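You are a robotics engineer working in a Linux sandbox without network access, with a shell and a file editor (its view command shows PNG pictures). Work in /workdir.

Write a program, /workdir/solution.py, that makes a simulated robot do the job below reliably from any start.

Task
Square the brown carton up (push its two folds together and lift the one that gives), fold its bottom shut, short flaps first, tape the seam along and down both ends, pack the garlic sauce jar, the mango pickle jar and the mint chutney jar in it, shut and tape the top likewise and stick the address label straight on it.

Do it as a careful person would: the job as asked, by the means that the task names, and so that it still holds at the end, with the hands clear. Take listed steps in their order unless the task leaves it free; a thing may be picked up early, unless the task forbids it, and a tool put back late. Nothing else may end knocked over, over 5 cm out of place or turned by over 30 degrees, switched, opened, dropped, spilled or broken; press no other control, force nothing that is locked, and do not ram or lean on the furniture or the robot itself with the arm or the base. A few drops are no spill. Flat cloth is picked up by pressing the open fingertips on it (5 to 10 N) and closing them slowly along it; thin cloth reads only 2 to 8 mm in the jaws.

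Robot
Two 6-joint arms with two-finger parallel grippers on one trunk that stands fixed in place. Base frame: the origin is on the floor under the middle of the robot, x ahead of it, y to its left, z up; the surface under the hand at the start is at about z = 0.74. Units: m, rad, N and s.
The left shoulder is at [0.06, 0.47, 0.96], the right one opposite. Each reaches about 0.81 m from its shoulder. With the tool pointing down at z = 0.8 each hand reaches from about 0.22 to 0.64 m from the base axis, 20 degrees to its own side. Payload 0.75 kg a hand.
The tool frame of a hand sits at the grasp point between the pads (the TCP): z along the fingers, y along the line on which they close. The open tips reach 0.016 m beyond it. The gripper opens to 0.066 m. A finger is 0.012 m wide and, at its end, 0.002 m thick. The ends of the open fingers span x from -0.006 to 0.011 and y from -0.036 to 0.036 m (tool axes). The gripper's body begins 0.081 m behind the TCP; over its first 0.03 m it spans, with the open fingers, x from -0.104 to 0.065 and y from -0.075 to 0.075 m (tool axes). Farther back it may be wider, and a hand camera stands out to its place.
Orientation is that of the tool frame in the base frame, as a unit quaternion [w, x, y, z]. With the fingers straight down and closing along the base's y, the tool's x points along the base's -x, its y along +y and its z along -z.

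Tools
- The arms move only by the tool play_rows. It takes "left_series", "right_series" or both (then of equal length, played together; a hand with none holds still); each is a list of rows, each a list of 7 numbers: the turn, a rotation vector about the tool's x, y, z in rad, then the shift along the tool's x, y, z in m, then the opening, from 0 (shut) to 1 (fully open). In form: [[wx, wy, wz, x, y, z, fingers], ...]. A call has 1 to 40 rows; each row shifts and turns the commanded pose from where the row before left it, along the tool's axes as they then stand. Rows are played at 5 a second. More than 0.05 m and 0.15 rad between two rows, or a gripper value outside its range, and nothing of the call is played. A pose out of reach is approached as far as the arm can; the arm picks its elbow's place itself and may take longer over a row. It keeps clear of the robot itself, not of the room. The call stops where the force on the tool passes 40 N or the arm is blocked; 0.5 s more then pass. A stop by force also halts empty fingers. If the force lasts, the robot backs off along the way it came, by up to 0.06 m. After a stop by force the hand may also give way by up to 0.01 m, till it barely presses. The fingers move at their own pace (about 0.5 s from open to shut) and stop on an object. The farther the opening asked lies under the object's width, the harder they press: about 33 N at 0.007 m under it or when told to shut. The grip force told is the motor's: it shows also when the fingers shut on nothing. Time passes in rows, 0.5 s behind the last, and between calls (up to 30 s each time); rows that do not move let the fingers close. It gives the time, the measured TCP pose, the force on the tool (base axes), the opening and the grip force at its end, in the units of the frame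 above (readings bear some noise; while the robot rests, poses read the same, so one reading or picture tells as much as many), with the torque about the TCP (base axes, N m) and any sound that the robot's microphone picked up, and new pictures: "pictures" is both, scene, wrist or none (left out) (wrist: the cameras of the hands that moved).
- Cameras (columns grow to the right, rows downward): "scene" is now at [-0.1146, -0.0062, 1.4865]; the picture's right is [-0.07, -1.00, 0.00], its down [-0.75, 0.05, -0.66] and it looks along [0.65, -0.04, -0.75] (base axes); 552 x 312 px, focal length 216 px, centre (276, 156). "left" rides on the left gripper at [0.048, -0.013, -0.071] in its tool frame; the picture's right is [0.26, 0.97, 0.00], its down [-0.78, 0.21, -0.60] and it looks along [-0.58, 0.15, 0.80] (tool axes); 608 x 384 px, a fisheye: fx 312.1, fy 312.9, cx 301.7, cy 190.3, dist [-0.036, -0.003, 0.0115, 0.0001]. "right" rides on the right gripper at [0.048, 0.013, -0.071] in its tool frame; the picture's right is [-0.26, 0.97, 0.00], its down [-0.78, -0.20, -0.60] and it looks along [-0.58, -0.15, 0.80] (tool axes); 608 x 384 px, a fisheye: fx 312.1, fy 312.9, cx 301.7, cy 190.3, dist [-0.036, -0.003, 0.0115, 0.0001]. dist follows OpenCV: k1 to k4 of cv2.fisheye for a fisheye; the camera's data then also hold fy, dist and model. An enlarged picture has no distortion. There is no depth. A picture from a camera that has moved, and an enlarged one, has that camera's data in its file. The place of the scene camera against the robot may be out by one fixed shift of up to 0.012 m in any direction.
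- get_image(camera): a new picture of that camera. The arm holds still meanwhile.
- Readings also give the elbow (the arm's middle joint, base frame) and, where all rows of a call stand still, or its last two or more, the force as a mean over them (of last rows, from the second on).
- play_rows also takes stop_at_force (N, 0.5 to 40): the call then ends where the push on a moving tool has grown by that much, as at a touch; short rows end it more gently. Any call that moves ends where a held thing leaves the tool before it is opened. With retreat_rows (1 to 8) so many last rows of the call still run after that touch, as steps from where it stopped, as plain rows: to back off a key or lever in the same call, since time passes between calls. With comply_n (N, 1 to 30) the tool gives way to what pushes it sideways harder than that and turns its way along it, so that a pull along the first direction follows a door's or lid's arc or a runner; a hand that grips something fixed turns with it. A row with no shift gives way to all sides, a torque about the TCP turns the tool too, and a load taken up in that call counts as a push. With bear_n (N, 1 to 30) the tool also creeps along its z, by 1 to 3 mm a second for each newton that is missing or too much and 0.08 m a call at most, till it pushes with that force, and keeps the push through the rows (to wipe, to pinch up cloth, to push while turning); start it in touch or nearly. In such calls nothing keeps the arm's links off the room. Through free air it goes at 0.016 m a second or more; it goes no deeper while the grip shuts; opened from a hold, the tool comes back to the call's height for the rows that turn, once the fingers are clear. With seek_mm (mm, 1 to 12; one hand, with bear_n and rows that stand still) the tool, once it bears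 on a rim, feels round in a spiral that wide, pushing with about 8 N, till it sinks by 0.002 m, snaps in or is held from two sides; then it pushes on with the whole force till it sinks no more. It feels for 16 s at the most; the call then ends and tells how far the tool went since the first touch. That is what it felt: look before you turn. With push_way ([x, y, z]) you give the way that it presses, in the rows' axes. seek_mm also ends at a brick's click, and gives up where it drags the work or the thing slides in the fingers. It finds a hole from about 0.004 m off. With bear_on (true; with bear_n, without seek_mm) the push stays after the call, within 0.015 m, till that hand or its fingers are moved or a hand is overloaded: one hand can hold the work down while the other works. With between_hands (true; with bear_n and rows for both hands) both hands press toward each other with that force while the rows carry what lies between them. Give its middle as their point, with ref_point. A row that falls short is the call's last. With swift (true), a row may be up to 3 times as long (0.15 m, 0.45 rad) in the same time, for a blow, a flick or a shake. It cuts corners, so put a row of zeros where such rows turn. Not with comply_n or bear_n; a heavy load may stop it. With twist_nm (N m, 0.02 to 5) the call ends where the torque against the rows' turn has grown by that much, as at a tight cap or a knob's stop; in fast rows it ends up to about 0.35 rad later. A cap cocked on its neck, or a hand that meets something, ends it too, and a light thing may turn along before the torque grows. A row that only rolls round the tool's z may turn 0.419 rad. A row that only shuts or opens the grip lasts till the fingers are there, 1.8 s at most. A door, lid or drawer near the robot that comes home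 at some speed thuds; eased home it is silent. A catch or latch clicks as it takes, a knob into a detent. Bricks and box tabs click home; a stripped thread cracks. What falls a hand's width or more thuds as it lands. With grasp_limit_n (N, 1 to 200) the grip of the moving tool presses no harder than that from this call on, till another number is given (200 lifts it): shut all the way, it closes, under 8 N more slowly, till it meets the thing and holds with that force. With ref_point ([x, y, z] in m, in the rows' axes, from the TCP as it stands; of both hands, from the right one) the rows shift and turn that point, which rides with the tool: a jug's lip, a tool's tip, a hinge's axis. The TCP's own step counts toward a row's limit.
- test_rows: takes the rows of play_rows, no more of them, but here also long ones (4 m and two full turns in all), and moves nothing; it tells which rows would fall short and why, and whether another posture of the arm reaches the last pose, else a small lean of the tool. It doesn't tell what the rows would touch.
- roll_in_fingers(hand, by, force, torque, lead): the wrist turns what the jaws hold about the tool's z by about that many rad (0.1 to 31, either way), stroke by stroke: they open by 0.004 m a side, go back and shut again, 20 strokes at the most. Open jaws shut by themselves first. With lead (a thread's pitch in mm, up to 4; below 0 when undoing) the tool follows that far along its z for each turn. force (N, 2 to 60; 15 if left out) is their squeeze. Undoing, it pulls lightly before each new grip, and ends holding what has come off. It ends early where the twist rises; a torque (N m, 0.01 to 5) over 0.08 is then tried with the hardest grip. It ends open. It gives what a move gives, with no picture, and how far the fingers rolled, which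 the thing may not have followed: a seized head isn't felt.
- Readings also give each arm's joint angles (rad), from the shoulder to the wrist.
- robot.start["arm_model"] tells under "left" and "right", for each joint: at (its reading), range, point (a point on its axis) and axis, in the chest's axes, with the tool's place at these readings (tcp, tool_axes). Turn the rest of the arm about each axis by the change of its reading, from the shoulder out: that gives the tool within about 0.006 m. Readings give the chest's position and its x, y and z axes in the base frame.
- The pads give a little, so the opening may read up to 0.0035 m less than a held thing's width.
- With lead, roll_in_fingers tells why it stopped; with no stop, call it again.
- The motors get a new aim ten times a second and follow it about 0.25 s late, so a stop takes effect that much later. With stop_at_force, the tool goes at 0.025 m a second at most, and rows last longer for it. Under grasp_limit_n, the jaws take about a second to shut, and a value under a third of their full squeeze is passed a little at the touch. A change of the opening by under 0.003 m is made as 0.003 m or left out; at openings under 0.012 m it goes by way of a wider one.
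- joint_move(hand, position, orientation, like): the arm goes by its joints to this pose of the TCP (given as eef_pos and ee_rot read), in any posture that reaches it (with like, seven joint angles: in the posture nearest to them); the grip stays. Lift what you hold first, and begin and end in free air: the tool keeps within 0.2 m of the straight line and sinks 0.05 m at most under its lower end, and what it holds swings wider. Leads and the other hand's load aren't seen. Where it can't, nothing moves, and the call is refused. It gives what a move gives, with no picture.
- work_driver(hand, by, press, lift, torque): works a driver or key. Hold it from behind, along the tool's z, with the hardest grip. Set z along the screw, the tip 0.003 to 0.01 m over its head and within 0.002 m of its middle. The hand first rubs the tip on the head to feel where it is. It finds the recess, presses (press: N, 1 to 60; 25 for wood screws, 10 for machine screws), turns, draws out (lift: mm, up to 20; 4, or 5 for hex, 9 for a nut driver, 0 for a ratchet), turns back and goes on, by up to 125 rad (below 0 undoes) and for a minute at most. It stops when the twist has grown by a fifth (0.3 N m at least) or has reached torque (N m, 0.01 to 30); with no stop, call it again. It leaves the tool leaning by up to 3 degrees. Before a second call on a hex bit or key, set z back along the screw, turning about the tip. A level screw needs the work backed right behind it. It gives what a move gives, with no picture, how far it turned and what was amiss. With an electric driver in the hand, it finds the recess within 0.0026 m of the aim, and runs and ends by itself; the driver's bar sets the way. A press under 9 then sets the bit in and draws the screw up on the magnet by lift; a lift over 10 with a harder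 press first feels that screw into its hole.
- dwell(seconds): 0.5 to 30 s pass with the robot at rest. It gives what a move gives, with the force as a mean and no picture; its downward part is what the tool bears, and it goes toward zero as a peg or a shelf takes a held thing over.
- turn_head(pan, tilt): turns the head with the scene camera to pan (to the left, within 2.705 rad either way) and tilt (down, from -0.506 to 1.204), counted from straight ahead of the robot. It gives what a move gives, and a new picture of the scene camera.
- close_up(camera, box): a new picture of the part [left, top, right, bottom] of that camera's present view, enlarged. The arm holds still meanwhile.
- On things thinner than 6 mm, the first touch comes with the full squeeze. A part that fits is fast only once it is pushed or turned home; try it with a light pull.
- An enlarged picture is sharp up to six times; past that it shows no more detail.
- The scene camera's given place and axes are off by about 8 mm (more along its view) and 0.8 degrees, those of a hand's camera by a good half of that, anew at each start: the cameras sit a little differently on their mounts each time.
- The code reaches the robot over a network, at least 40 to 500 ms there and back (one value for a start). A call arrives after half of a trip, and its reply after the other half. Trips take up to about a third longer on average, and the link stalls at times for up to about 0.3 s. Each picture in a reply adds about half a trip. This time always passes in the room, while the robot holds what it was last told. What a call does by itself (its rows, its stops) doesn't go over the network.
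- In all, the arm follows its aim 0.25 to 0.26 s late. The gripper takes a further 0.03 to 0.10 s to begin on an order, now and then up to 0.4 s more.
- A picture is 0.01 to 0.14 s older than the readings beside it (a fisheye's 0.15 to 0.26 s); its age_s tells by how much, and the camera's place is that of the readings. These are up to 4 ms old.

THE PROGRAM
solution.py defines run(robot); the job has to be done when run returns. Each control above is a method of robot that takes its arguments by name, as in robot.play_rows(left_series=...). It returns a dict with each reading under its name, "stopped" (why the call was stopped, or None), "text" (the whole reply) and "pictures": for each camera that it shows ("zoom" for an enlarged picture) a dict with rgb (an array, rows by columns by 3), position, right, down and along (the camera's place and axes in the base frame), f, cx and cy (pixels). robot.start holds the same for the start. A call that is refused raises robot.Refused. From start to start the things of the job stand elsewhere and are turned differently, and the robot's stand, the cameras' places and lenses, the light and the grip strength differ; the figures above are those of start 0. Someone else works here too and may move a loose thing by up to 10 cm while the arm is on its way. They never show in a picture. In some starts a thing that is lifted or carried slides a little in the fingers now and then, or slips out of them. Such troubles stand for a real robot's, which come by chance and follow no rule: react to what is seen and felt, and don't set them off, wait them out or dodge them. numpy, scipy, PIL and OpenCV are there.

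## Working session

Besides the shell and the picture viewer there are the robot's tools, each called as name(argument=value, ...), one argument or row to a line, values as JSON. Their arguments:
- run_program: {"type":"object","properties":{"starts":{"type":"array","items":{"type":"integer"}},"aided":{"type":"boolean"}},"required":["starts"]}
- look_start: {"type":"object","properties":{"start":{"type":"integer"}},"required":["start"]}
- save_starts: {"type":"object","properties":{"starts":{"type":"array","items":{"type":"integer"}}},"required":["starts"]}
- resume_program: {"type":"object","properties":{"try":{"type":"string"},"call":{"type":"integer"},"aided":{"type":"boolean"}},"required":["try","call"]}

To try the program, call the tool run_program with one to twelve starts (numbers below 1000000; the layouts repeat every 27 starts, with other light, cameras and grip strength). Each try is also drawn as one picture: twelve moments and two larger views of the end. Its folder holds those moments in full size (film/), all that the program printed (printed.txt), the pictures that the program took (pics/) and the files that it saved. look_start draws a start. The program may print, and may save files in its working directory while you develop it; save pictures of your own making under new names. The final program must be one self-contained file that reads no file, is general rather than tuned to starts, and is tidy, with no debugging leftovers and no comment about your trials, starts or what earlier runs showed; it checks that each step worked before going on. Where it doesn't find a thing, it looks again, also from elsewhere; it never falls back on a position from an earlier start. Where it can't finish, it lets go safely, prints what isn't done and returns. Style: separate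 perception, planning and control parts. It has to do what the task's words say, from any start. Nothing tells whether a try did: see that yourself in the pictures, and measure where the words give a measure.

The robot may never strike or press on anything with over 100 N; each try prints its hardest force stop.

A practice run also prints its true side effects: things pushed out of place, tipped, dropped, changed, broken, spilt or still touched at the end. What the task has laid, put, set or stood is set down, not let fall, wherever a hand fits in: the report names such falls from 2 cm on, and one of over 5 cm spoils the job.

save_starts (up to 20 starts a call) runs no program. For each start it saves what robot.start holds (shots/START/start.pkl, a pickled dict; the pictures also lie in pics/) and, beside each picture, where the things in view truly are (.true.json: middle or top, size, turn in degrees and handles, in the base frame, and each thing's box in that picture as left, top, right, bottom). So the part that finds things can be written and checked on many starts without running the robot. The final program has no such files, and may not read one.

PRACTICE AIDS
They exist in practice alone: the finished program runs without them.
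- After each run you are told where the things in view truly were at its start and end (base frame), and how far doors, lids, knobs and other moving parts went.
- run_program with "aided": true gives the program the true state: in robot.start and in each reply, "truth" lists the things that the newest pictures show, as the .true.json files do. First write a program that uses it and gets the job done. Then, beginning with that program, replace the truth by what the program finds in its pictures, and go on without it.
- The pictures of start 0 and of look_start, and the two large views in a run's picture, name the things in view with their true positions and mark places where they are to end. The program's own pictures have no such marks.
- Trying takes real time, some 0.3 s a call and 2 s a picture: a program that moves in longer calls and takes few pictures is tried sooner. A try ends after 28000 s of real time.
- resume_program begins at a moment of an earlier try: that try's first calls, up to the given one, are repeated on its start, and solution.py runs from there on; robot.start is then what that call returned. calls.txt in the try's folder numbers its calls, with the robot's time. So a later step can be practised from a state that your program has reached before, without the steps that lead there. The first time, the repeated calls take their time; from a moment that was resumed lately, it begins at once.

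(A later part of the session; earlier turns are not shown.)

```bash
cd /workdir; sed -n 1,400p src/d_plan.py
```

```text
from c_space import *

# ======================================================================
# Planning: the carton and the tape gun
# ======================================================================

HINGE_LONG, HINGE_SHORT, CARD = 0.21, 0.14, 0.0037
HALF = np.array([HINGE_LONG / 2 + CARD, HINGE_SHORT / 2 + CARD, 0.0505])
FLAP, SLOT, FLAT = 0.0705, 0.003, 2.0
FAR, RIGHT, NEAR, LEFT = range(4)
OUTWARD = (Y, X, -Y, -X)
SKIN = np.array([p for p in itertools.product(*(np.linspace(-1, 1, n) for n in (13, 7, 9))) if np.abs(p).max() == 1])
OPEN, AJAR, SHUT = (0, 0, 0, 0), (45, 88, 45, 88), (90, 90, 90, 90)


class Carton:
    """The carton's pose, the angle between its walls and the fold angles of its flaps, by side.

    Its frame lies in the middle of its walls, x along it to the right. The upper flaps are those at +z."""

    def __init__(self, K, lower=OPEN, upper=OPEN, square=90.0):
        self.K, self.lower, self.upper, self.square = K, lower, upper, square

    def but(self, **changes):
        return Carton(**{**vars(self), **changes})

    def panels(self):
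        """Poses and half sizes of the four walls, the lower flaps and the upper flaps."""
        e = HINGE_SHORT / 2 * heading(-self.square)
        corners = [-e - X * HINGE_LONG / 2, -e + X * HINGE_LONG / 2, e + X * HINGE_LONG / 2, e - X * HINGE_LONG / 2]
        poses, halves = np.tile(np.eye(4), (12, 1, 1)), np.zeros((12, 3))
        for i in range(4):
            a, b = corners[i], corners[(i + 1) % 4]
            length = np.linalg.norm(b - a)
            along = (b - a) / length
            out = np.array([-along[1], along[0], 0])
            middle, height = (a + b) / 2 + out * CARD / 2, HALF[2] - CARD * (i % 2)
            poses[i, :3], halves[i] = np.column_stack([along, out, Z, middle]), [length / 2, CARD / 2, height]
            for k, end, angles in ((4, -1, self.lower), (8, 1, self.upper)):
                t = np.radians(angles[i])
                up, face = end * Z * np.cos(t) - out * np.sin(t), out * np.cos(t) + end * Z * np.sin(t)
                poses[k + i, :3] = np.column_stack([along * end, face, up, middle + end * height * Z + up * FLAP / 2])
                halves[k + i] = [length / 2 - SLOT, CARD / 2, FLAP / 2]
        return self.K @ poses, halves

    def block(self):
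        """One block round all of it."""
        corners = self.but(K=np.eye(4)).corners().reshape(-1, 3)
        low, high = corners.min(axis=0), corners.max(axis=0)
        return Block(self.K @ pose((low + high) / 2, np.eye(3)), high - low)

    def room(self, blocks):
        """How far it is from these blocks."""
        block = self.block()
        return min(float(b.distance(apply(block.T, SKIN * block.half)).min()) for b in blocks)

    def blocks(self):
        """A block for the walls and the lower flaps, and one for each upper flap that stands up."""
        poses, halves = self.panels()
        return [self.but(upper=SHUT).block()] + [Block(T, 2 * h) for T, h, a in zip(poses[8:], halves[8:], self.upper) if a < 80]

    def corners(self):
        """The corners of each panel."""
        poses, halves = self.panels()
        return np.einsum("nij,nkj->nki", poses[:, :3, :3], CORNERS * halves[:, None]) + poses[:, None, :3, 3]

    def rested(self):
        """The carton raised or lowered till it rests on the table."""
        return self.but(K=shifted(self.K, (TABLE - self.corners()[..., 2].min()) * Z))

    def placed(self, middle, yaw, roll=0.0):
        """The carton at rest at this place, rolled about its length from standing."""
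        return self.but(K=pose([middle[0], middle[1], 0], rot(Z, yaw) @ rot(X, roll))).rested()

    def folded(self, side, angle):
        return self.but(upper=[angle if i == side else a for i, a in enumerate(self.upper)])

    def stands(self):
        return self.K[2, 2] > 0.7

    def flat(self):
        return self.square < 12

    def taped(self):
        return tuple(self.upper) == SHUT

    def middle(self):
        return self.K[:3, 3]

    def turned_over(self):
        """The same carton, told from its other end."""
        lower, upper = ([a[NEAR], a[RIGHT], a[FAR], a[LEFT]] for a in (self.upper, self.lower))
        return Carton(self.K @ pose([0, 0, 0], rot(X, 180)), lower, upper, 180 - self.square)

    def upright(self):
        return self.turned_over() if self.K[2, 2] < -0.7 else self

    def yaw(self):
        return yaw_of(self.K[:3, 0])

    def path_to(self, goal, roll=0.0, height=0.13):
        """The carton's states as it is slid to a goal or, with a roll about its length, lifted, rolled and set down."""
        start, yaw = self.K, (goal.yaw() - self.yaw() + 180) % 360 - 180
        path = []
        for t in np.linspace(0, 1, int(max(abs(roll) / 15, abs(yaw) / 12, apart(start, goal.K)[0] / 0.04, 1)) + 2):
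            state = self.but(K=pose(start[:3, 3] * (1 - t) + goal.K[:3, 3] * t, rot(Z, yaw * t) @ start[:3, :3] @ rot(X, roll * t)))
            if roll:
                state.K[2, 3] = max(state.rested().K[2, 3] + 0.02, TABLE + height)
            path.append(state)
        return [self] + path + [goal] if roll else path


def lying_flat(middle, yaw, square=FLAT):
    """The carton as it lies on a long wall, with this angle between its walls."""
    return Carton(np.eye(4), square=square).placed(middle, yaw, -90)


# The gun's frame lies in its middle: x from the handle to the nose, z from its side plate to its roll.
ROLLER, GUN_WEIGHT = np.array([0.1415, -0.0505, 0.0]), 4.5
GUN_BALLS = np.array([[0.035 + 0.03 * np.cos(t), 0.008 + 0.03 * np.sin(t), 0, 0.031] for t in np.radians(np.arange(0, 360, 60))]
                     + [[0.1415, -0.0505, z, 0.014] for z in (-0.016, 0.016)] + [[0.105, -0.035, z, 0.02] for z in (-0.012, 0.012)]
                     + [[x, -0.017, 0, 0.018] for x in (-0.05, -0.08, -0.11, -0.14)])
GUN_GRIP, GUN_HEIGHT = pose([-0.04, -0.017, -0.007], axes(lean(X, 35), y=-Y)), TABLE + 0.029


def drooped(grip, angle):
    """The grip after the gun's head has sunk by this angle round the line between the fingers."""
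    return turned(grip, rot(Y, -angle), grip[:3, 3])


def gun_blocks(gun):
    """Blocks round the roll, the handle and the nose of the gun as it lies."""
    yaw = yaw_of(gun[:3, 0])
    return [Post(apply(gun, [0.035, 0.008, TABLE - GUN_HEIGHT]), 0.056, 0.052), standing(apply(gun, [-0.088, -0.017, 0]), yaw, [0.13, 0.022, 0.046]),
            standing(apply(gun, [0.115, -0.04, 0]), yaw, [0.08, 0.045, 0.058])]


JAR_RADIUS, JAR_HEIGHT = 0.024, 0.066
JAR_BALLS = np.array([[0, 0, z, JAR_RADIUS] for z in (0.018, 0.046)])


def jar_grip(slant):
    """The tool's pose over a jar's foot when it holds the lid."""
    return put([0, 0, 0.008], (JAR_HEIGHT - 0.014) * Z, axes(lean(-X, slant), x=X))


def jar_post(foot):
    return Post(foot, JAR_RADIUS, JAR_HEIGHT)


def held_balls(grip, balls):
    return np.column_stack([apply(np.linalg.inv(grip), balls[:, :3]), balls[:, 3]])


# ======================================================================
# Planning: the hands' ways
# ======================================================================

class Way:
    """A joint path for one hand and how good it is: 1 with room and ease to spare, under 0 if it cannot be taken."""

    def __init__(self, hand, poses, path, opening, load, merit, note):
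        self.hand, self.poses, self.path, self.merit, self.note = hand, poses, path, merit, note
        self.grips = list(np.broadcast_to(opening, len(poses)))
        self.balls = [arm_balls(hand, q, g, load) for q, g in zip(path, self.grips)]


def find_ways(hand, choices, opening, blocks, work=None, load=None, tight=None):
    """Ways for (poses, cost, note) choices, the best first.

    For each pose, work holds blocks that only fingers and load may touch, and tight holds blocks that the fingers pass closely."""
    ways = []
    for poses, cost, note in choices:
        for path in joint_paths(hand, poses):
            merit = min(min(ease(hand, q) for q in path) / 0.25, 1.0)
            if merit < 0:
                continue
            way = Way(hand, poses, path, opening, load, merit, note)
            gaps = [room_gap(np.vstack(way.balls), blocks)] + [own_gap(hand, b) for b in way.balls]
            for i, balls in enumerate(way.balls):
                gaps.append(0.01 + room_gap(balls[FINGERS:FINGERS + len(HAND_BALLS)], [TABLE_TOP] + (work[i] if work else [])))
                gaps.append(3 * room_gap(balls[:FINGERS], tight[i] if tight else []))
            way.merit = min(merit, min(gaps) / 0.03)
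            if way.merit > 0:
                way.merit -= cost
                ways.append(way)
    return best_first(ways)


def best_first(ways):
    return sorted(ways, key=lambda w: -w.merit)


def best_way(ways, what):
    if not ways:
        raise Trouble(f"no hand finds a way to {what}")
    return ways[0]


def best_pair(choices, most=12):
    """Of pairs of lists of left and right ways, the best two ways that keep the arms apart when they are taken in step."""
    best = None
    for a, b in itertools.chain(*(itertools.product(lefts[:most], rights[:most]) for lefts, rights in choices)):
        merit = min(a.merit, b.merit) + 0.2 * max(a.merit, b.merit)
        if best is None or merit > best[0]:
            gap = min(ball_gap(p, q) for p, q in zip(a.balls, b.balls))
            merit += min(gap / 0.03 - 1, 0)
            if gap > 0 and (best is None or merit > best[0]):
                best = (merit, a, b)
    if best is None:
        raise Trouble("the hands find no way round the carton")
    return best[1:]


def way_beside(ways, balls):
    """The best of these ways that keeps clear of the other arm's balls."""
    for way in ways:
        way.merit += min(ball_gap(np.vstack(way.balls), balls) / 0.03 - 1, 0)
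    ways = [way for way in best_first(ways) if ball_gap(np.vstack(way.balls), balls) > 0.005]
    if not ways:
        raise Trouble("the hands are in each other's way")
    return ways[0]


class Tube:
    """Hand poses for squaring the lying carton up. Its frame lies on the table at the left fold, with x toward the right one."""

    TIPS = {"left": np.array([-0.006, 0, TIP]), "right": np.array([0, -JAW / 2, TIP])}
    # The angle between the walls and the squeeze, as the right fold is lifted till the carton gives.
    LIFT = ((FLAT, 0.007), (3.5, 0.012), (5, 0.018), (6.5, 0.026), (8.7, 0.033), (11, 0.04), (15, 0.046), (20, 0.048), (26, 0.046), (32, 0.04))
    # The angle, the lower wall's rise, the squeeze, the lowest hinge's share of a shift to the right and its lift: past square and back.
    BEND = ((45, 6, 0.014, 0, 0.004), (70, 22, 0.006, 0.25, 0.01), (95, 30, 0.005, 0.6, 0.01), (123, 36, 0.008, 0.9, 0.01), (137, 38, 0.008, 0.9, 0.01))
    EASE = ((125, 30, 0.008, 0.9, 0.01), (110, 15, 0.005, 1, 0.002), (104, 6, 0.003, 1, 0), (98, 4, 0.003, 1, 0), (92, 4, 0.003, 1, 0),
            (88, 3, 0.001, 1, 0), (85, 2, -0.004, 1, 0), (82, 1, -0.012, 1, 0))

    def __init__(self, carton, aside, shift):
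        fold = apply(carton.panels()[0][FAR], [-HINGE_LONG / 2, 0, aside])
        self.T, self.shift, self.slack = pose([fold[0], fold[1], TABLE], rot(Z, carton.yaw())), shift, np.zeros(3)

    def left(self, point, slant=12):
        return self.T @ put(self.TIPS["left"], point, axes(lean(X, slant), x=-X))

    def right(self, point, slant=25):
        return self.T @ put(self.TIPS["right"], point, axes(lean(-X, slant), y=-X))

    @staticmethod
    def right_fold(square, rise=0.0):
        """Where the right fold is from the lowest hinge."""
        return HINGE_SHORT * rot(Y, rise - square) @ X + CARD * Z

    def span(self, square):
        """The distance between the folds."""
        return np.linalg.norm(HINGE_LONG * X + self.right_fold(square) - CARD * Z)

    def align(self, left_tip, right_tip, square):
        """Take over where the fingertips are felt to be when they touch the folds."""
        self.T = pose(left_tip, rot(Z, yaw_of(right_tip - left_tip)))
        self.slack = apply(np.linalg.inv(self.T), right_tip) - HINGE_LONG * X - self.right_fold(square)

    def hands(self, square, rise, squeeze, share=0.0, lift=0.0):
        """The poses of both hands as they squeeze the folds together."""
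        hinge = np.array([HINGE_LONG + share * self.shift, 0, lift])
        a, c = hinge - HINGE_LONG * rot(Y, rise) @ X, hinge + self.right_fold(square, rise)
        c = c + (squeeze - self.slack[0]) * unit(a - c) + self.slack[2] * Z
        return self.left(a, max(12, 0.45 * square - 4 if rise else 0, square - rise - 36)), self.right(c, max(25, rise + 19))

    def beside(self, height):
        """The poses of both hands outside the folds of the flat carton."""
        return self.left([-0.012, 0, height + 0.002]), self.right([HINGE_LONG + HINGE_SHORT + 0.012, 0, height])

    def outcomes(self, carton):
        """The states that the carton may be left in."""
        fold = apply(self.T, HINGE_LONG / 2 * X) + carton.K[:3, 2] * ((carton.middle() - self.T[:3, 3]) @ carton.K[:3, 2])
        return [lying_flat(fold + self.T[:3, 0] * (shift + HINGE_SHORT / 2 * np.cos(np.radians(square))), carton.yaw(), square)
                for square, shift in ((83, self.shift + 0.01), (55, self.shift / 2), (25, 0.01), (FLAT, 0.01))]

    def leave(self):
        left, right = self.hands(*self.EASE[-1])
        u = self.T[:3, 0]
        return [(shifted(left, -0.02 * u + 0.005 * Z), shifted(right, 0.03 * u + 0.03 * Z)), (shifted(left, -0.03 * u + 0.16 * Z), shifted(right, 0.06 * u + 0.1 * Z))]


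def plan_squaring(carton, blocks):
    """The ways of both hands for squaring the carton up; their note is the tube."""
    pairs = []
    for aside, shift in itertools.product((0.0, -0.018, 0.018, -0.032, 0.032), (0.08, 0.05, 0.11) if carton.flat() else (0.08, 0.05, 0.02, -0.01)):
        tube = Tube(carton, aside, shift)
        keys = [tube.hands(*key) for key in ((11, 0, 0.02),) + tube.BEND + tube.EASE]
        poses = zip(*[tube.beside(0.17), tube.beside(0.004)] + keys + tube.leave())
        cost = 4 * abs(aside) + 3 * abs(shift - 0.08)
        pairs.append([find_ways(hand, [(list(p), cost, tube)], opening, blocks) for hand, p, opening in zip(HANDS, poses, (0.4, 1.0))])
        if all(ways and ways[0].merit > 0.6 for ways in pairs[-1]):
            break
    return best_pair(pairs)


def plan_sliding(path, blocks):
    """Ways for sliding the flat carton along under the shut fingertips of both hands."""
    ways = []
    for hand, along in zip(HANDS, (-0.14, 0.05)):
        choices = []
        for aside, slant, flip in itertools.product((0.0, -0.085, 0.085), (8, 16), (1, -1)):
            spots = [apply(c.K, [along, 0, aside]) + 0.004 * Z for c in path]
            away = level(spots[-1] - SHOULDER[hand])
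            poses = [put([0, 0, TIP], spot, axes(lean(away, slant), x=flip * away)) for spot in spots]
            choices.append(([shifted(poses[0], 0.06 * Z)] + poses + [shifted(poses[-1], 0.06 * Z)], 0.01 * (slant - 8) + abs(aside), (aside, slant, flip)))
        ways.append(find_ways(hand, choices, 0.0, blocks))
    return best_pair([ways])


def on_end_wall(carton, side, spot, R, gap):
    normal = side * carton.K[:3, 0]
    point = apply(carton.K, [side * HALF[0], *spot]) + max(gap - 0.01, 0) * Z
    return put([0, 0, TIP], point + normal * (gap + 0.006 * abs(R[:, 0] @ normal)), R)


def squeeze_steps(path):
    """The carton's state and the fingertips' distance from it as the hands come, carry it and leave."""
    return list(zip([path[0]] * 2 + path + [path[-1]] * 2, [0.03, 0.01] + [0.0] * len(path) + [0.01, 0.03]))


def plan_roll(path, blocks):
    """Ways for rolling the carton between its end walls: open fingertips, square to one wall, turn it, and shut ones are its pivot."""
    steps, spot = squeeze_steps(path), (-0.028, 0.024)
    work = [c.blocks() for c, _ in steps]
    turners, pivots = [], []
    for hand, side in zip(HANDS, (-1, 1)):
        turning, resting = [], []
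        for turn, tilt in itertools.product((-30, -15, 0, 15, 30, 150, 165, 180, 195, 210), (-10, 0, 10)):
            R = axes(-side * X, x=Z) @ rot(Z, turn) @ rot(Y, tilt)
            turning.append(([on_end_wall(c, side, spot, c.K[:3, :3] @ R, gap) for c, gap in steps], 0.02 * abs(tilt), (turn, tilt)))
        for tilt, turn, flip in itertools.product((45, 60), (-60, -30, 0, 30, 60), (1, -1)):
            R = axes(rot(X, turn) @ lean(-side * X, 90 - tilt), x=flip * X)
            resting.append(([on_end_wall(c, side, spot, rot(Z, c.yaw()) @ R, gap) for c, gap in steps], 0.002 * (abs(turn) + tilt - 45), (tilt, turn, flip)))
        turners.append(find_ways(hand, turning, 0.8, blocks, work))
        pivots.append(find_ways(hand, resting, 0.0, blocks, work))
    return best_pair([(turners[0], pivots[1]), (pivots[0], turners[1])])


def plan_pinch(path, flaps, asides, blocks):
    """Ways for moving the carton by one of these flaps, told by their panels, pinched so far from its middle."""
    states, ways = [path[0]] + path + [path[-1]], []
    panels = [c.panels() for c in states]
    for hand, flap in itertools.product(HANDS, flaps):
        choices = []
        for slant, flip, aside in itertools.product(range(-60, 61, 15), (1, -1), asides):
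            R = axes(rot(Y, slant) @ -Z, y=flip * Y)
            G = put([0, 0, TIP], [-aside * np.sign(R[0, 2] + 1e-6), 0, FLAP / 2 - 0.026], R)
            back = shifted(G, 0.045 * Z + 0.02 * (Z - R[:, 2]) * (aside > 0))
            holds = [back] + [G] * len(path) + [back]
            choices.append(([poses[flap] @ T for (poses, _), T in zip(panels, holds)], 0.003 * abs(slant) + aside, (flap, slant, flip, aside)))
        others = [[Block(T, 2 * h) for i, (T, h) in enumerate(zip(*p)) if i != flap] for p in panels]
        ways += find_ways(hand, choices, 0.45, blocks, [c.blocks() for c in states], tight=others)
    return best_first(ways)


def plan_jar(hand, foot, slant, blocks, beside=()):
    """Ways down to a jar that stands, or is to stand, on this spot, beside other jars."""
    choices = []
    for turn in range(0, 360, 15):
        T = pose(foot, rot(Z, turn)) @ jar_grip(slant)
        choices.append(([shifted(T, 0.09 * Z), T], 0.001 * abs(rot_log(T[:3, :3].T @ axes(-Z, x=SHOULDER[hand] - foot))[2]), turn))
    return find_ways(hand, choices, 1.0, blocks, [list(beside)] * 2, tight=[beside] * 2)


def plan_packing(carton, blocks, spot=None, held_at=None):
    """The right hand's ways down to three spots in the carton, or to one of them. Near the ends, the jar is tipped to make room for the hand."""
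    poses, halves = carton.panels()
    walls = [Block(poses[i], 2 * halves[i]) for i in (0, 1, 2, 3, 8, 9, 10, 11)]
    ways, packed = [], []
    for i, (x, y, side) in enumerate(((0.0, 0.034, -1), (0.05, 0.033, 1), (-0.05, 0.033, 1))):
        foot, choices = np.array([x, side * y, CARD * (1.5 if x else 0.5) - HALF[2]]), []
        slants = () if spot not in (i, None) else (held_at,) if held_at else (16, 20, 24)
        for turn, slant, tip in itertools.product((20, 25, 30) if x else (-20, -10, 0, 10, 20), slants, (6, 10) if x else (0,)):
            J = carton.K @ pose(foot, rot(Y, -tip * np.sign(x)) @ rot(Z, -side * (90 + turn * (np.sign(x) or 1))))
            T = J @ jar_grip(slant)
            room = min(room_gap(hand_balls(shifted(T, h * Z), 0.9), walls) for h in (0, 0.02, 0.04, 0.06))
            choices.append(([shifted(T, h * Z) for h in (0.19, 0.1, 0.0)], 0.01 * tip - 100 * room, (slant, apply(carton.K, foot), round(room, 4), turn, tip)))
        ways += find_ways("right", choices, 0.9, blocks, [packed] * 3, tight=[packed] * 3)[:1]
        packed = packed + [jar_post(apply(carton.K, foot))]
    if len(ways) < (3 if spot is None else 1):
        raise Trouble("the hand cannot reach into the carton")
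    return ways


def plan_relay(spots, slant, blocks):
    """Of these spots, a free one where the left hand can stand a jar and the right hand can take it at this slant."""
    spots = [p for p in spots if room_gap(np.array([[*(p + 0.02 * Z), JAR_RADIUS]]), blocks) > 0.03]
    best = (0.0, None)
    for p in sorted(spots, key=lambda p: max(np.linalg.norm(p - s) for s in SHOULDER.values()))[:25]:
        best = max(best, (merit_of(lambda: plan_jar("left", p, 20, blocks)[:1], lambda: plan_jar("right", p, slant, blocks)[:1]), p), key=lambda b: b[0])
        if best[0] > 0.7:
            break
    if best[1] is None:
        raise Trouble("there is no spot where a jar can change hands")
    return best[1]


class Lid:
    """Hand poses for work on the upper end of the standing carton. Its frame lies in the middle of the rim."""
```

```bash
cd /workdir; sed -n 400,752p src/d_plan.py
```

```text
    """Hand poses for work on the upper end of the standing carton. Its frame lies in the middle of the rim."""

    # The tape's way, in stretches: the roller's place along and over the lid, the handle's rise, and the push along and upward.
    COME = [(0.16, 0.05, 115, 0, 0), (0.136, -0.052, 122, 0, 0)]
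    UP = [(0.1207, z, 122 - 45 * (z + 0.052), -4.5, 0) for z in np.linspace(-0.052, 0.002, 7)]
    ROUND = [(0.134, 0.008, 112, 0, 0), (0.126, 0.031, 100, 0, 0), (0.1, 0.029, 85, 0, 0)]
    TOP = [(x, 0.014, 64 + 210 * x, 0, -7.5 - 10 * x) for x in np.linspace(0.1, -0.1, 11)]
    OVER = [(-0.118, 0.02, 36, 0, 0), (-0.133, 0.012, 28, 0, 0), (-0.133, -0.009, 28, 0, 0)]
    DOWN = ([(-0.1207, -0.009, 28, 4.5, 0), (-0.13, -0.01, 28, 0, 0), (-0.13, -0.026, 28, 0, 0)]
            + [(-0.1207, z, 28, 4.5, 0) for z in (-0.027, -0.037, -0.047)])
    LEAVE = [(-0.138, -0.044, 34, 0, 0), (-0.17, 0.05, 50, 0, 0)]
    STROKE = COME + UP + ROUND + TOP + OVER + DOWN + LEAVE
    TACKS, ROLLS = 4, 11

    def __init__(self, carton, half_turn=False):
        self.carton = carton.but(K=carton.K @ pose([0, 0, 0], rot(Z, 180 * half_turn)))
        self.T = self.carton.K @ pose(HALF[2] * Z, np.eye(3))

    def blocks(self, angles):
        return self.carton.but(upper=angles).blocks()

    @staticmethod
    def on_flap(side, angle, radius):
        """A point on the outer face of a flap that is folded by this angle, and the face's normal."""
        out, t = OUTWARD[side], np.radians(angle)
        hinge = out * (HALF[1 - side % 2] - CARD / 2) - Z * CARD * (side % 2)
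        normal = out * np.cos(t) + Z * np.sin(t)
        return hinge + radius * (Z * np.cos(t) - out * np.sin(t)) + normal * CARD / 2, normal

    def touch(self, point, normal, R, finger=0.0):
        return self.T @ put([0, finger, TIP], point + normal * 0.006 * abs(R[:, 0] @ normal), R)

    def fold(self, side, angles, flip, last, radius=0.052):
        """Fingertips that lead a flap through these angles, always nearly square to it, from a pose clear of it."""
        out, poses = OUTWARD[side], []
        for angle, gap in [(angles[0], 0.04)] + [(a, 0.0) for a in angles]:
            point, normal = self.on_flap(side, angle, radius)
            poses.append(self.touch(point + gap * normal, normal, axes(lean(-out, np.interp(angle, [0, 60, 90], [78, 30, last])), x=flip * out)))
        return poses

    def astride(self, end, flip, inner, roll, rise, gap):
        """The pose of fingers that reach round the far flap from one end, rolled about its hinge, with the inner fingertip at a point."""
        up, normal = rot(X, roll) @ Z, rot(X, roll) @ Y
        R = axes(-(end * X * np.cos(np.radians(rise)) + up * np.sin(np.radians(rise))), y=flip * normal)
        return self.T @ put([0, -flip * gap / 2, TIP], inner * np.array([end, 1, 1]), R)

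    def hook(self, end, flip, rise):
        """Poses, openings and flap angles as the inner finger holds a short flap down and the outer one tips the far flap over it; then away."""
        first = np.clip(self.carton.upper[FAR], 0, 35)
        keys = [((x, y - z * np.tan(np.radians(first)), z), first, gap) for x, y, z, gap in ((0.13, 0.052, 0.1, 0.042), (0.095, 0.056, 0.028, 0.032))]
        keys += [((0.078, 0.061, 0.0015), roll, gap) for roll, gap in zip(np.linspace(first, 52, self.ROLLS), np.linspace(0.021, 0.014, self.ROLLS))]
        keys += [((0.082, 0.056, 0.004), 48, 0.03), ((0.15, 0.0, 0.055), 48, 0.036)]
        poses = [self.astride(end, flip, inner, roll, rise, gap) for inner, roll, gap in keys]
        return poses, [gap / JAW for *_, gap in keys], [max(roll - 9, first) for _, roll, _ in keys]

    def crease(self, flip, rise, angles, aside):
        """Poses, openings and flap angles as a hand comes from the right, pinches the far flap's end, bends it through these angles and leaves."""
        wide, poses = np.interp(angles[0], [0, 43], [0.04, 0.026]), []
        keys = [(0.155, angles[0], wide), (0.086, angles[0], wide)] + [(0.086, a, 0) for a in angles] + [(0.086, 36, 0.03), (0.145, 36, 0.03)]
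        for x, angle, gap in keys:
            point, normal = self.on_flap(FAR, angle, 0.046 + (x - 0.086) * np.tan(np.radians(rise)))
            poses.append(self.astride(1, flip, point + x * X + aside * Y - normal * (CARD + gap) / 2, angle + 4 * (angle > 50), rise, gap))
        return poses, [gap / JAW for *_, gap in keys], [angle for _, angle, _ in keys]

    def shut(self, flip, rise, yaw, first):
        """Poses and flap angles as the shut fingers, coming from the right, lead the far flap down from its first angle and leave it."""
        R = axes(lean(-heading(yaw), 90 - rise), y=flip * rot(Z, yaw) @ Y)
        poses, angles = [], (first, *np.linspace(first, 100, 6), 55)
        for angle, gap in zip(angles, (0.035, 0.008, 0, 0, 0, 0, 0, 0.05)):
            point, normal = self.on_flap(FAR, angle, 0.054)
            poses.append(self.touch(point + gap * normal + X * 0.012 * (angle / 90) ** 2, normal, R))
        return poses, angles

    def holds(self, spots, turns, above):
        """Choices of open fingertips over and on the lid, leaning this many degrees round from its length."""
        choices = []
        for (x, y), turn, slant, flip in itertools.product(spots, turns, (25, 40, 50, 60), (1, -1)):
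            R = axes(lean(heading(turn), slant), y=flip * heading(turn + 90))
            choices.append(([self.touch(np.array([x, y, CARD / 2 + h]), Z, R) for h in (above, 0.0)], 0.005 * slant, (x, y, turn, slant, flip)))
        return choices

    def stroke(self, grip, keys):
        """Poses of the hand that leads the gun through these keys of its way, and the roller's pushes."""
        poses = [self.T @ put(ROLLER, [x, 0, z], rot(Y, rise) @ np.column_stack([X, Z, -Y])) @ grip for x, z, rise, _, _ in keys]
        return poses, [self.T[:3, :3] @ [along, 0, up] for *_, along, up in keys]


def plan_gun(gun, grip, blocks):
    """The right hand's way down to the gun's handle; a little askew where the wrist would be at its end."""
    choices = []
    for askew in (0, -4, 4, -8, 8, -12, 12):
        T = gun @ grip
        T = turned(T, rot(Z, askew), T[:3, 3])
        above = turned(T, rot(gun[:3, 1], -18), T[:3, 3])
        choices.append(([shifted(above, 0.11 * Z), shifted(T, 0.03 * Z), T], 0.03 * abs(askew), askew))
    return best_way(find_ways("right", choices, 0.75, blocks), "the tape gun's place")


def plan_gun_aside(gun, blocks):
    """A place for the gun that is farther from the carton."""
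    places = [pose([x, min(gun[1, 3] - 0.06, -0.535), GUN_HEIGHT], rot(Z, yaw)) for x in (0.42, 0.45) for yaw in (-10, 0, 10)]
    return max(places, key=lambda T: merit_of(lambda: [plan_gun(T, GUN_GRIP, blocks)]))


def plan_shorts(carton, blocks):
    """Ways for folding both short flaps down and leaving them."""
    lid, angles = Lid(carton), (0, 15, 30, 45, 60, 75, 90, 102, 75, 55)
    work = [lid.blocks((0, a, 0, a)) for a in (0, *angles, 55)]
    ways = []
    for hand, side in zip(HANDS, (LEFT, RIGHT)):
        strokes = {note: lid.fold(side, angles, *note) for note in itertools.product((1, -1), (15, 24))}
        choices = [(poses + [shifted(poses[-1], 0.08 * Z)], 0.02 * (note[1] - 15), note) for note, poses in strokes.items()]
        ways.append(find_ways(hand, choices, 0.8, blocks, work))
    return best_pair([ways])


def plan_hooks(carton, blocks):
    """Ways for tipping the far flap over the short ones, the right hand's going on to crease it; and the left hand's for creasing the near flap."""
    lid, near, lefts, rights, nears = Lid(carton), np.clip(carton.upper[NEAR], 0, 35), [], [], []

    def ways(hand, lid, poses, grips, angles, cost, note):
        work = [lid.blocks((a, 60 if i < 2 else 90, near, 60 if i < 2 else 90)) for i, a in enumerate(angles)]
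        return find_ways(hand, [(poses, cost, note)], grips, blocks, work)

    for flip, rise in itertools.product((1, -1), (36, 42)):
        lefts += ways("left", lid, *lid.hook(-1, flip, rise), 0.01 * (42 - rise), (flip, rise))
        for low in (20, 30):
            both = zip(lid.hook(1, flip, rise), lid.crease(flip, low, (43, 60, 74, 78, 80, 82, 60, 40), -0.004))
            rights += ways("right", lid, *(a[:-1] + b[1:] for a, b in both), 0.01 * (42 - rise), (flip, rise, low))
    left, right = best_pair([(best_first(lefts), best_first(rights))])
    lid, angles = Lid(carton, half_turn=True), np.maximum((0, 0, 5, 28, 52, 76, 58, 38), near)
    for flip, low in itertools.product((1, -1), (20, 30, 40)):
        nears += ways("left", lid, *lid.crease(flip, low, angles, 0.007), 0.005 * (low - 20) + 0.1 * (flip == left.note[0]), (flip, low))
    return left, right, way_beside(nears, np.vstack(right.balls[2 + Lid.ROLLS:]))


def plan_longs(carton, blocks):
    """Ways for folding both long flaps down and leaving them."""
    ways = []
    for hand, side in zip(HANDS, (NEAR, FAR)):
        lid, found = Lid(carton, hand == "left"), []
        first = np.clip(carton.upper[side], 0, 40)
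        for note in itertools.product((1, -1), (35, 45), (15, 30, 40)):
            poses, angles = lid.shut(*note, first)
            cost = 0.005 * abs(note[2] - 35 + first / 2)
            found += find_ways(hand, [(poses, cost, note)], 0.0, blocks, [lid.blocks((a, 90, a, 90)) for a in angles])
        ways.append(best_first(found))
    return best_pair([ways])


def plan_stroke(carton, grip, blocks):
    """The gun hand's way over the carton."""
    lid = Lid(carton)
    poses = lid.stroke(grip, lid.STROKE)[0]
    ways = find_ways("right", [(poses, 0, None)], 0.33, blocks, [lid.blocks(SHUT)] * len(poses), held_balls(grip, GUN_BALLS))
    return [best_way(ways, "lead the gun over the carton")]


def plan_taping(carton, grip, blocks):
    """The gun hand's way, and the other hand's ways for holding the flaps shut at first and the carton still at last."""
    lid, (stroke,) = Lid(carton), plan_stroke(carton, grip, blocks)
    flat, top = lid.blocks(SHUT), lid.STROKE.index(lid.TOP[0])
    first = [(p, cost + 0.01 * abs(note[2]), note) for p, cost, note in lid.holds([(-0.035, 0), (-0.06, 0)], (-15, 0, 15), 0.09)]
    last = lid.holds([(x, y) for x in (-0.04, 0.0, 0.03) for y in (0.02, 0.05)], (-110, -90, -70, -50), 0.04)
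    return (stroke, way_beside(find_ways("left", first, 1.0, blocks, [flat] * 2), np.vstack(stroke.balls[:top + lid.TACKS])),
            way_beside(find_ways("left", last, 1.0, blocks, [flat] * 2), np.vstack(stroke.balls[top + len(lid.TOP) - 1:])))


# The label's frame lies in its middle: x from its free end to the feeder, z out of its printed side.
LABEL = np.array([0.1, 0.062])
LABEL_PINCH = np.array([0.016 - LABEL[0] / 2, 0, 0])


def on_label(label, pitch, flip, offset=(0, 0, 0)):
    """The tool's pose with the fingertips above and under the label's free end, pointing along it and down by this pitch."""
    return label @ put([0, 0, TIP], LABEL_PINCH + offset, axes(lean(X, 90 - pitch), y=flip * Z))


def plan_peel(label, blocks):
    """The left hand's ways to the label's free end, and up and back with it."""
    choices = []
    for pitch, flip in itertools.product((20, 26, 32), (1, -1)):
        steps = [(pitch, -0.06, 0.04), (pitch, -0.03, 0.002), (pitch, 0, 0), (pitch + 5, 0.003, 0.02), (pitch + 10, 0.006, 0.05), (pitch + 10, 0.0, 0.11)]
        choices.append(([on_label(label, p, flip, (x, 0, z)) for p, x, z in steps], 0.02 * pitch, (pitch, flip)))
    return best_way(find_ways("left", choices, 0.45, blocks), "the label")


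def plan_label(carton, flip, blocks):
    """The left hand's way for laying the label on the lid and letting go, and the right hand's for pressing it on."""
    lid, best = Lid(carton), []
    flat = lid.blocks(SHUT)
    steps = ((0.006, 0.09), (0.006, 0.05), (0.005, 0.035), (0.003, 0.022), (0.001, 0.011), (0.001, 0.014), (-0.03, 0.024), (-0.06, 0.07))
    for side in (0.033, -0.033):
        place = lid.T @ pose([0, side, CARD / 2], np.eye(3))
        lays = find_ways("left", [([on_label(place, 22, flip, (x, 0, z)) for x, z in steps], 0, place)], [0] * 5 + [0.2] * 3, blocks, [flat] * len(steps))
        choices = []
        for turn, slant, way in itertools.product((90, 120, 150, 180), (15, 30), (1, -1)):
            R = axes(lean(heading(turn), slant), x=way * heading(turn))
            spots = [(0.03, 0.05), (0.03, 0.0), (0.03, 0.012), (0.0, 0.012), (0.0, 0.0)]
            spots += [(x, h) for x, h in ((0.0, 0.012), (-0.033, 0.015), (-0.033, 0.0), (-0.033, 0.05))]
            choices.append(([lid.touch(np.array([x, side, CARD / 2 + h]), Z, R) for x, h in spots], 0.01 * slant, (turn, slant, way)))
        presses = find_ways("right", choices, 0.45, blocks, [flat] * 9)
        for lay, press in itertools.product(lays[:2], presses[:12]):
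            gap = ball_gap(np.vstack(lay.balls[4:]), np.vstack(press.balls[:5]))
            best.append((min(lay.merit, press.merit, gap / 0.02), lay, press))
    merit, lay, press = max(best, key=lambda b: b[0], default=(-1, None, None))
    if merit < -0.3:
        raise Trouble("the hands find no way to put the label on")
    return lay, press


# ======================================================================
# Planning: where to put the carton
# ======================================================================

def merit_of(*plans):
    """The least merit among the ways that these plans give; -1 if one of them gives none."""
    least = 1.0
    for plan in plans:
        try:
            least = min(least, min((way.merit for way in plan()), default=-1.0))
        except Trouble:
            least = -1.0
        if least < 0:
            break
    return least


def places_round(carton, wish, roll, blocks, edge, overhang):
    """Resting states of the carton round a wished place (x, y, yaw), each with its cost; those with room, the cheapest first."""
    found, shape = [], carton.placed((0, 0), 0, roll)
    for turn in (0, -7, 7, -14, 14, -22, 22):
        state = shape.but(K=turned(shape.K, rot(Z, wish[2] + turn), np.zeros(3)))
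        block = state.block()
        skin = apply(block.T, SKIN * block.half)
        skin = skin[skin[:, 2] < TABLE + 0.02]
        for dx, dy in itertools.product(np.arange(-0.045, 0.091, 0.015), np.arange(-0.135, 0.076, 0.015)):
            middle = np.array([wish[0] + dx, wish[1] + dy, 0])
            if skin[:, 0].min() + middle[0] > edge - overhang:
                room = min(b.distance(skin + middle).min() for b in blocks)
                if room > 0.01:
                    found.append((2 * np.hypot(dx, dy) + 0.005 * abs(turn) + 5 * max(0.025 - room, 0), state.but(K=shifted(state.K, middle))))
    return sorted(found, key=lambda place: place[0])


def best_place(places, merit, enough, most=40):
    """The first of these places that has enough merit, else the best of those tried; and its merit. Places next to poor ones are passed over."""
    tried, best = [], (-1.0, 0.0, None)
    for cost, carton in places:
        if any(value < enough - 0.15 and apart(carton.K, other.K)[0] < 0.02 and apart(carton.K, other.K)[1] < 0.15 for value, _, other in tried):
            continue
        tried.append((merit(carton), cost, carton))
        best = max(tried, key=lambda t: min(t[0], enough) - 0.2 * t[1] - (t[0] <= 0))
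        if tried[-1][0] >= enough or len(tried) >= (most if best[0] > 0.5 * enough else 3 * most):
            break
    return best[2], best[0]


def path_merit(path, blocks):
    """1 if the carton passes these blocks with room to spare, under 0 if it comes against them."""
    needed = min(path[0].room(blocks) - 0.003, 0.003)
    return min((min(carton.room(blocks) for carton in path[1:]) - needed) / 0.007, 1.0)


def plan_move(carton, goal, blocks):
    """The ways of the hands that bring the carton to a goal: sliding it, or rolling it up on to its far end."""
    path = carton.path_to(goal, 0 if carton.stands() or carton.flat() else -90)
    merit = path_merit(path, blocks)
    if merit <= 0:
        raise Trouble("something is in the carton's way")
    if carton.flat():
        ways = plan_sliding(path, blocks)
    else:
        flaps, asides = ((8 + NEAR, 8 + FAR), (0.0, 0.04, 0.08)) if carton.stands() else ((4 + NEAR,), (0.0,))
        ways = [best_way(plan_pinch(path, flaps, asides, blocks), "move the carton")]
    for way in ways:
        way.merit = min(way.merit, merit)
    return ways


class Station:
    """Where a kind of work on the carton goes well (x, y, yaw), the plans that it takes, and how far the carton may jut over the table's edge."""

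    def __init__(self, wish, plans, enough, overhang, upright=True):
        self.wish, self.plans, self.enough, self.overhang, self.upright = wish, plans, enough, overhang, upright

    def merit(self, carton, blocks, edge=0.0):
        """How well the work can be done on the carton where it is."""
        if carton.stands() != self.upright or carton.corners()[..., 0].min() < edge - self.overhang - 0.012:
            return -1.0
        carton = carton.but(square=90.0) if self.upright else carton
        return merit_of(*(functools.partial(plan, carton, blocks) for plan in self.plans))

    def place(self, carton, blocks, edge):
        """The state to bring the carton to, and its merit."""
        roll = 0 if carton.stands() else -90 if carton.flat() else 180

        def merit(goal):
            work = self.merit(goal.upright(), blocks)
            return work if work <= 0 else min(work, 2 * merit_of(lambda: plan_move(carton, goal, blocks)))

        return best_place(places_round(carton, self.wish, roll, blocks, edge, self.overhang), merit, self.enough)


def plan_raising(carton, blocks):
    """A way for standing the carton up after it has been squared where it lies."""
    tube = carton.but(square=86.0, K=shifted(carton.K, 0.015 * carton.K[:3, 0])).rested()
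    return plan_pinch(tube.path_to(tube.placed(FOLDING.wish, FOLDING.wish[2], 180), -90), (4 + NEAR,), (0.0,), blocks[:1])[:1]


SQUARING = Station((0.455, -0.11, -77), (plan_squaring, plan_raising), 0.3, 0.0, upright=False)
FOLDING = Station((0.375, -0.06, -92), (plan_shorts, plan_hooks, plan_longs), 0.24, -0.005)
TAPING = Station((0.385, -0.135, -43), [lambda carton, blocks, plan=plan, droop=droop: plan(carton, drooped(GUN_GRIP, droop), blocks)
                                       for plan, droop in ((plan_stroke, 14), (plan_stroke, 0), (plan_taping, 7))], 0.45, 0.055)
PACKING = Station((0.41, -0.18, -75), (plan_packing,), 0.5, 0.01)


def plan_turning(carton, blocks, edge):
    """The state to lay the carton on its side in, so that it can then be stood on its other end."""
    def merit(goal):
        path, upright = carton.path_to(goal, -90), goal.placed(PACKING.wish, PACKING.wish[2], 180)
        room = path_merit(path, blocks)
        return room if room <= 0 else min(room, merit_of(lambda: plan_roll(path, blocks), lambda: plan_move(goal, upright, blocks[:1])))

    goal, value = best_place(places_round(carton, (0.43, -0.14, -60), -90, blocks, edge, 0.02), merit, 0.25, 10)
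    if value <= 0:
        raise Trouble("there is no room to turn the carton over")
    return goal


def plan_views(hand, mount, target, blocks, other, rng, count=8):
    """Postures, as unlike each other as can be, in which a hand's camera looks at a target; in an order that is quick to pass."""
    found = []
    for _ in range(5000):
        look = rot(Z, rng.uniform(0, 360)) @ lean(X, rng.uniform(0, 55))
        along = unit(look + rng.normal(size=3) * 0.1)
        camera = pose(target - look * rng.uniform(0.24, 0.36), rot(along, rng.uniform(0, 360)) @ axes(along, x=X + 0.01 * Y))
        for q in postures(hand, camera @ np.linalg.inv(mount)):
            if ease(hand, q) > 0.15:
                balls = arm_balls(hand, q, 1.0)
                if min(room_gap(balls, blocks), own_gap(hand, balls), ball_gap(balls, other)) > 0.06:
                    found.append(q)
        if len(found) >= 150:
            break
    if len(found) < count:
        raise Trouble(f"the {hand} hand finds no room to look at the carton")
    found, picked = np.array(found), [0]
    while len(picked) < count:
        picked.append(np.linalg.norm((found[:, None] - found[picked]) * [3, 3, 2, 1, 1.5, 0.6], axis=2).min(axis=1).argmax())
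    views, left = [postures(hand, HOME[hand])[0]], list(found[picked])
    while left:
        views.append(left.pop(int(np.argmin([np.abs(q - views[-1]).sum() for q in left]))))
    return views[1:]
```

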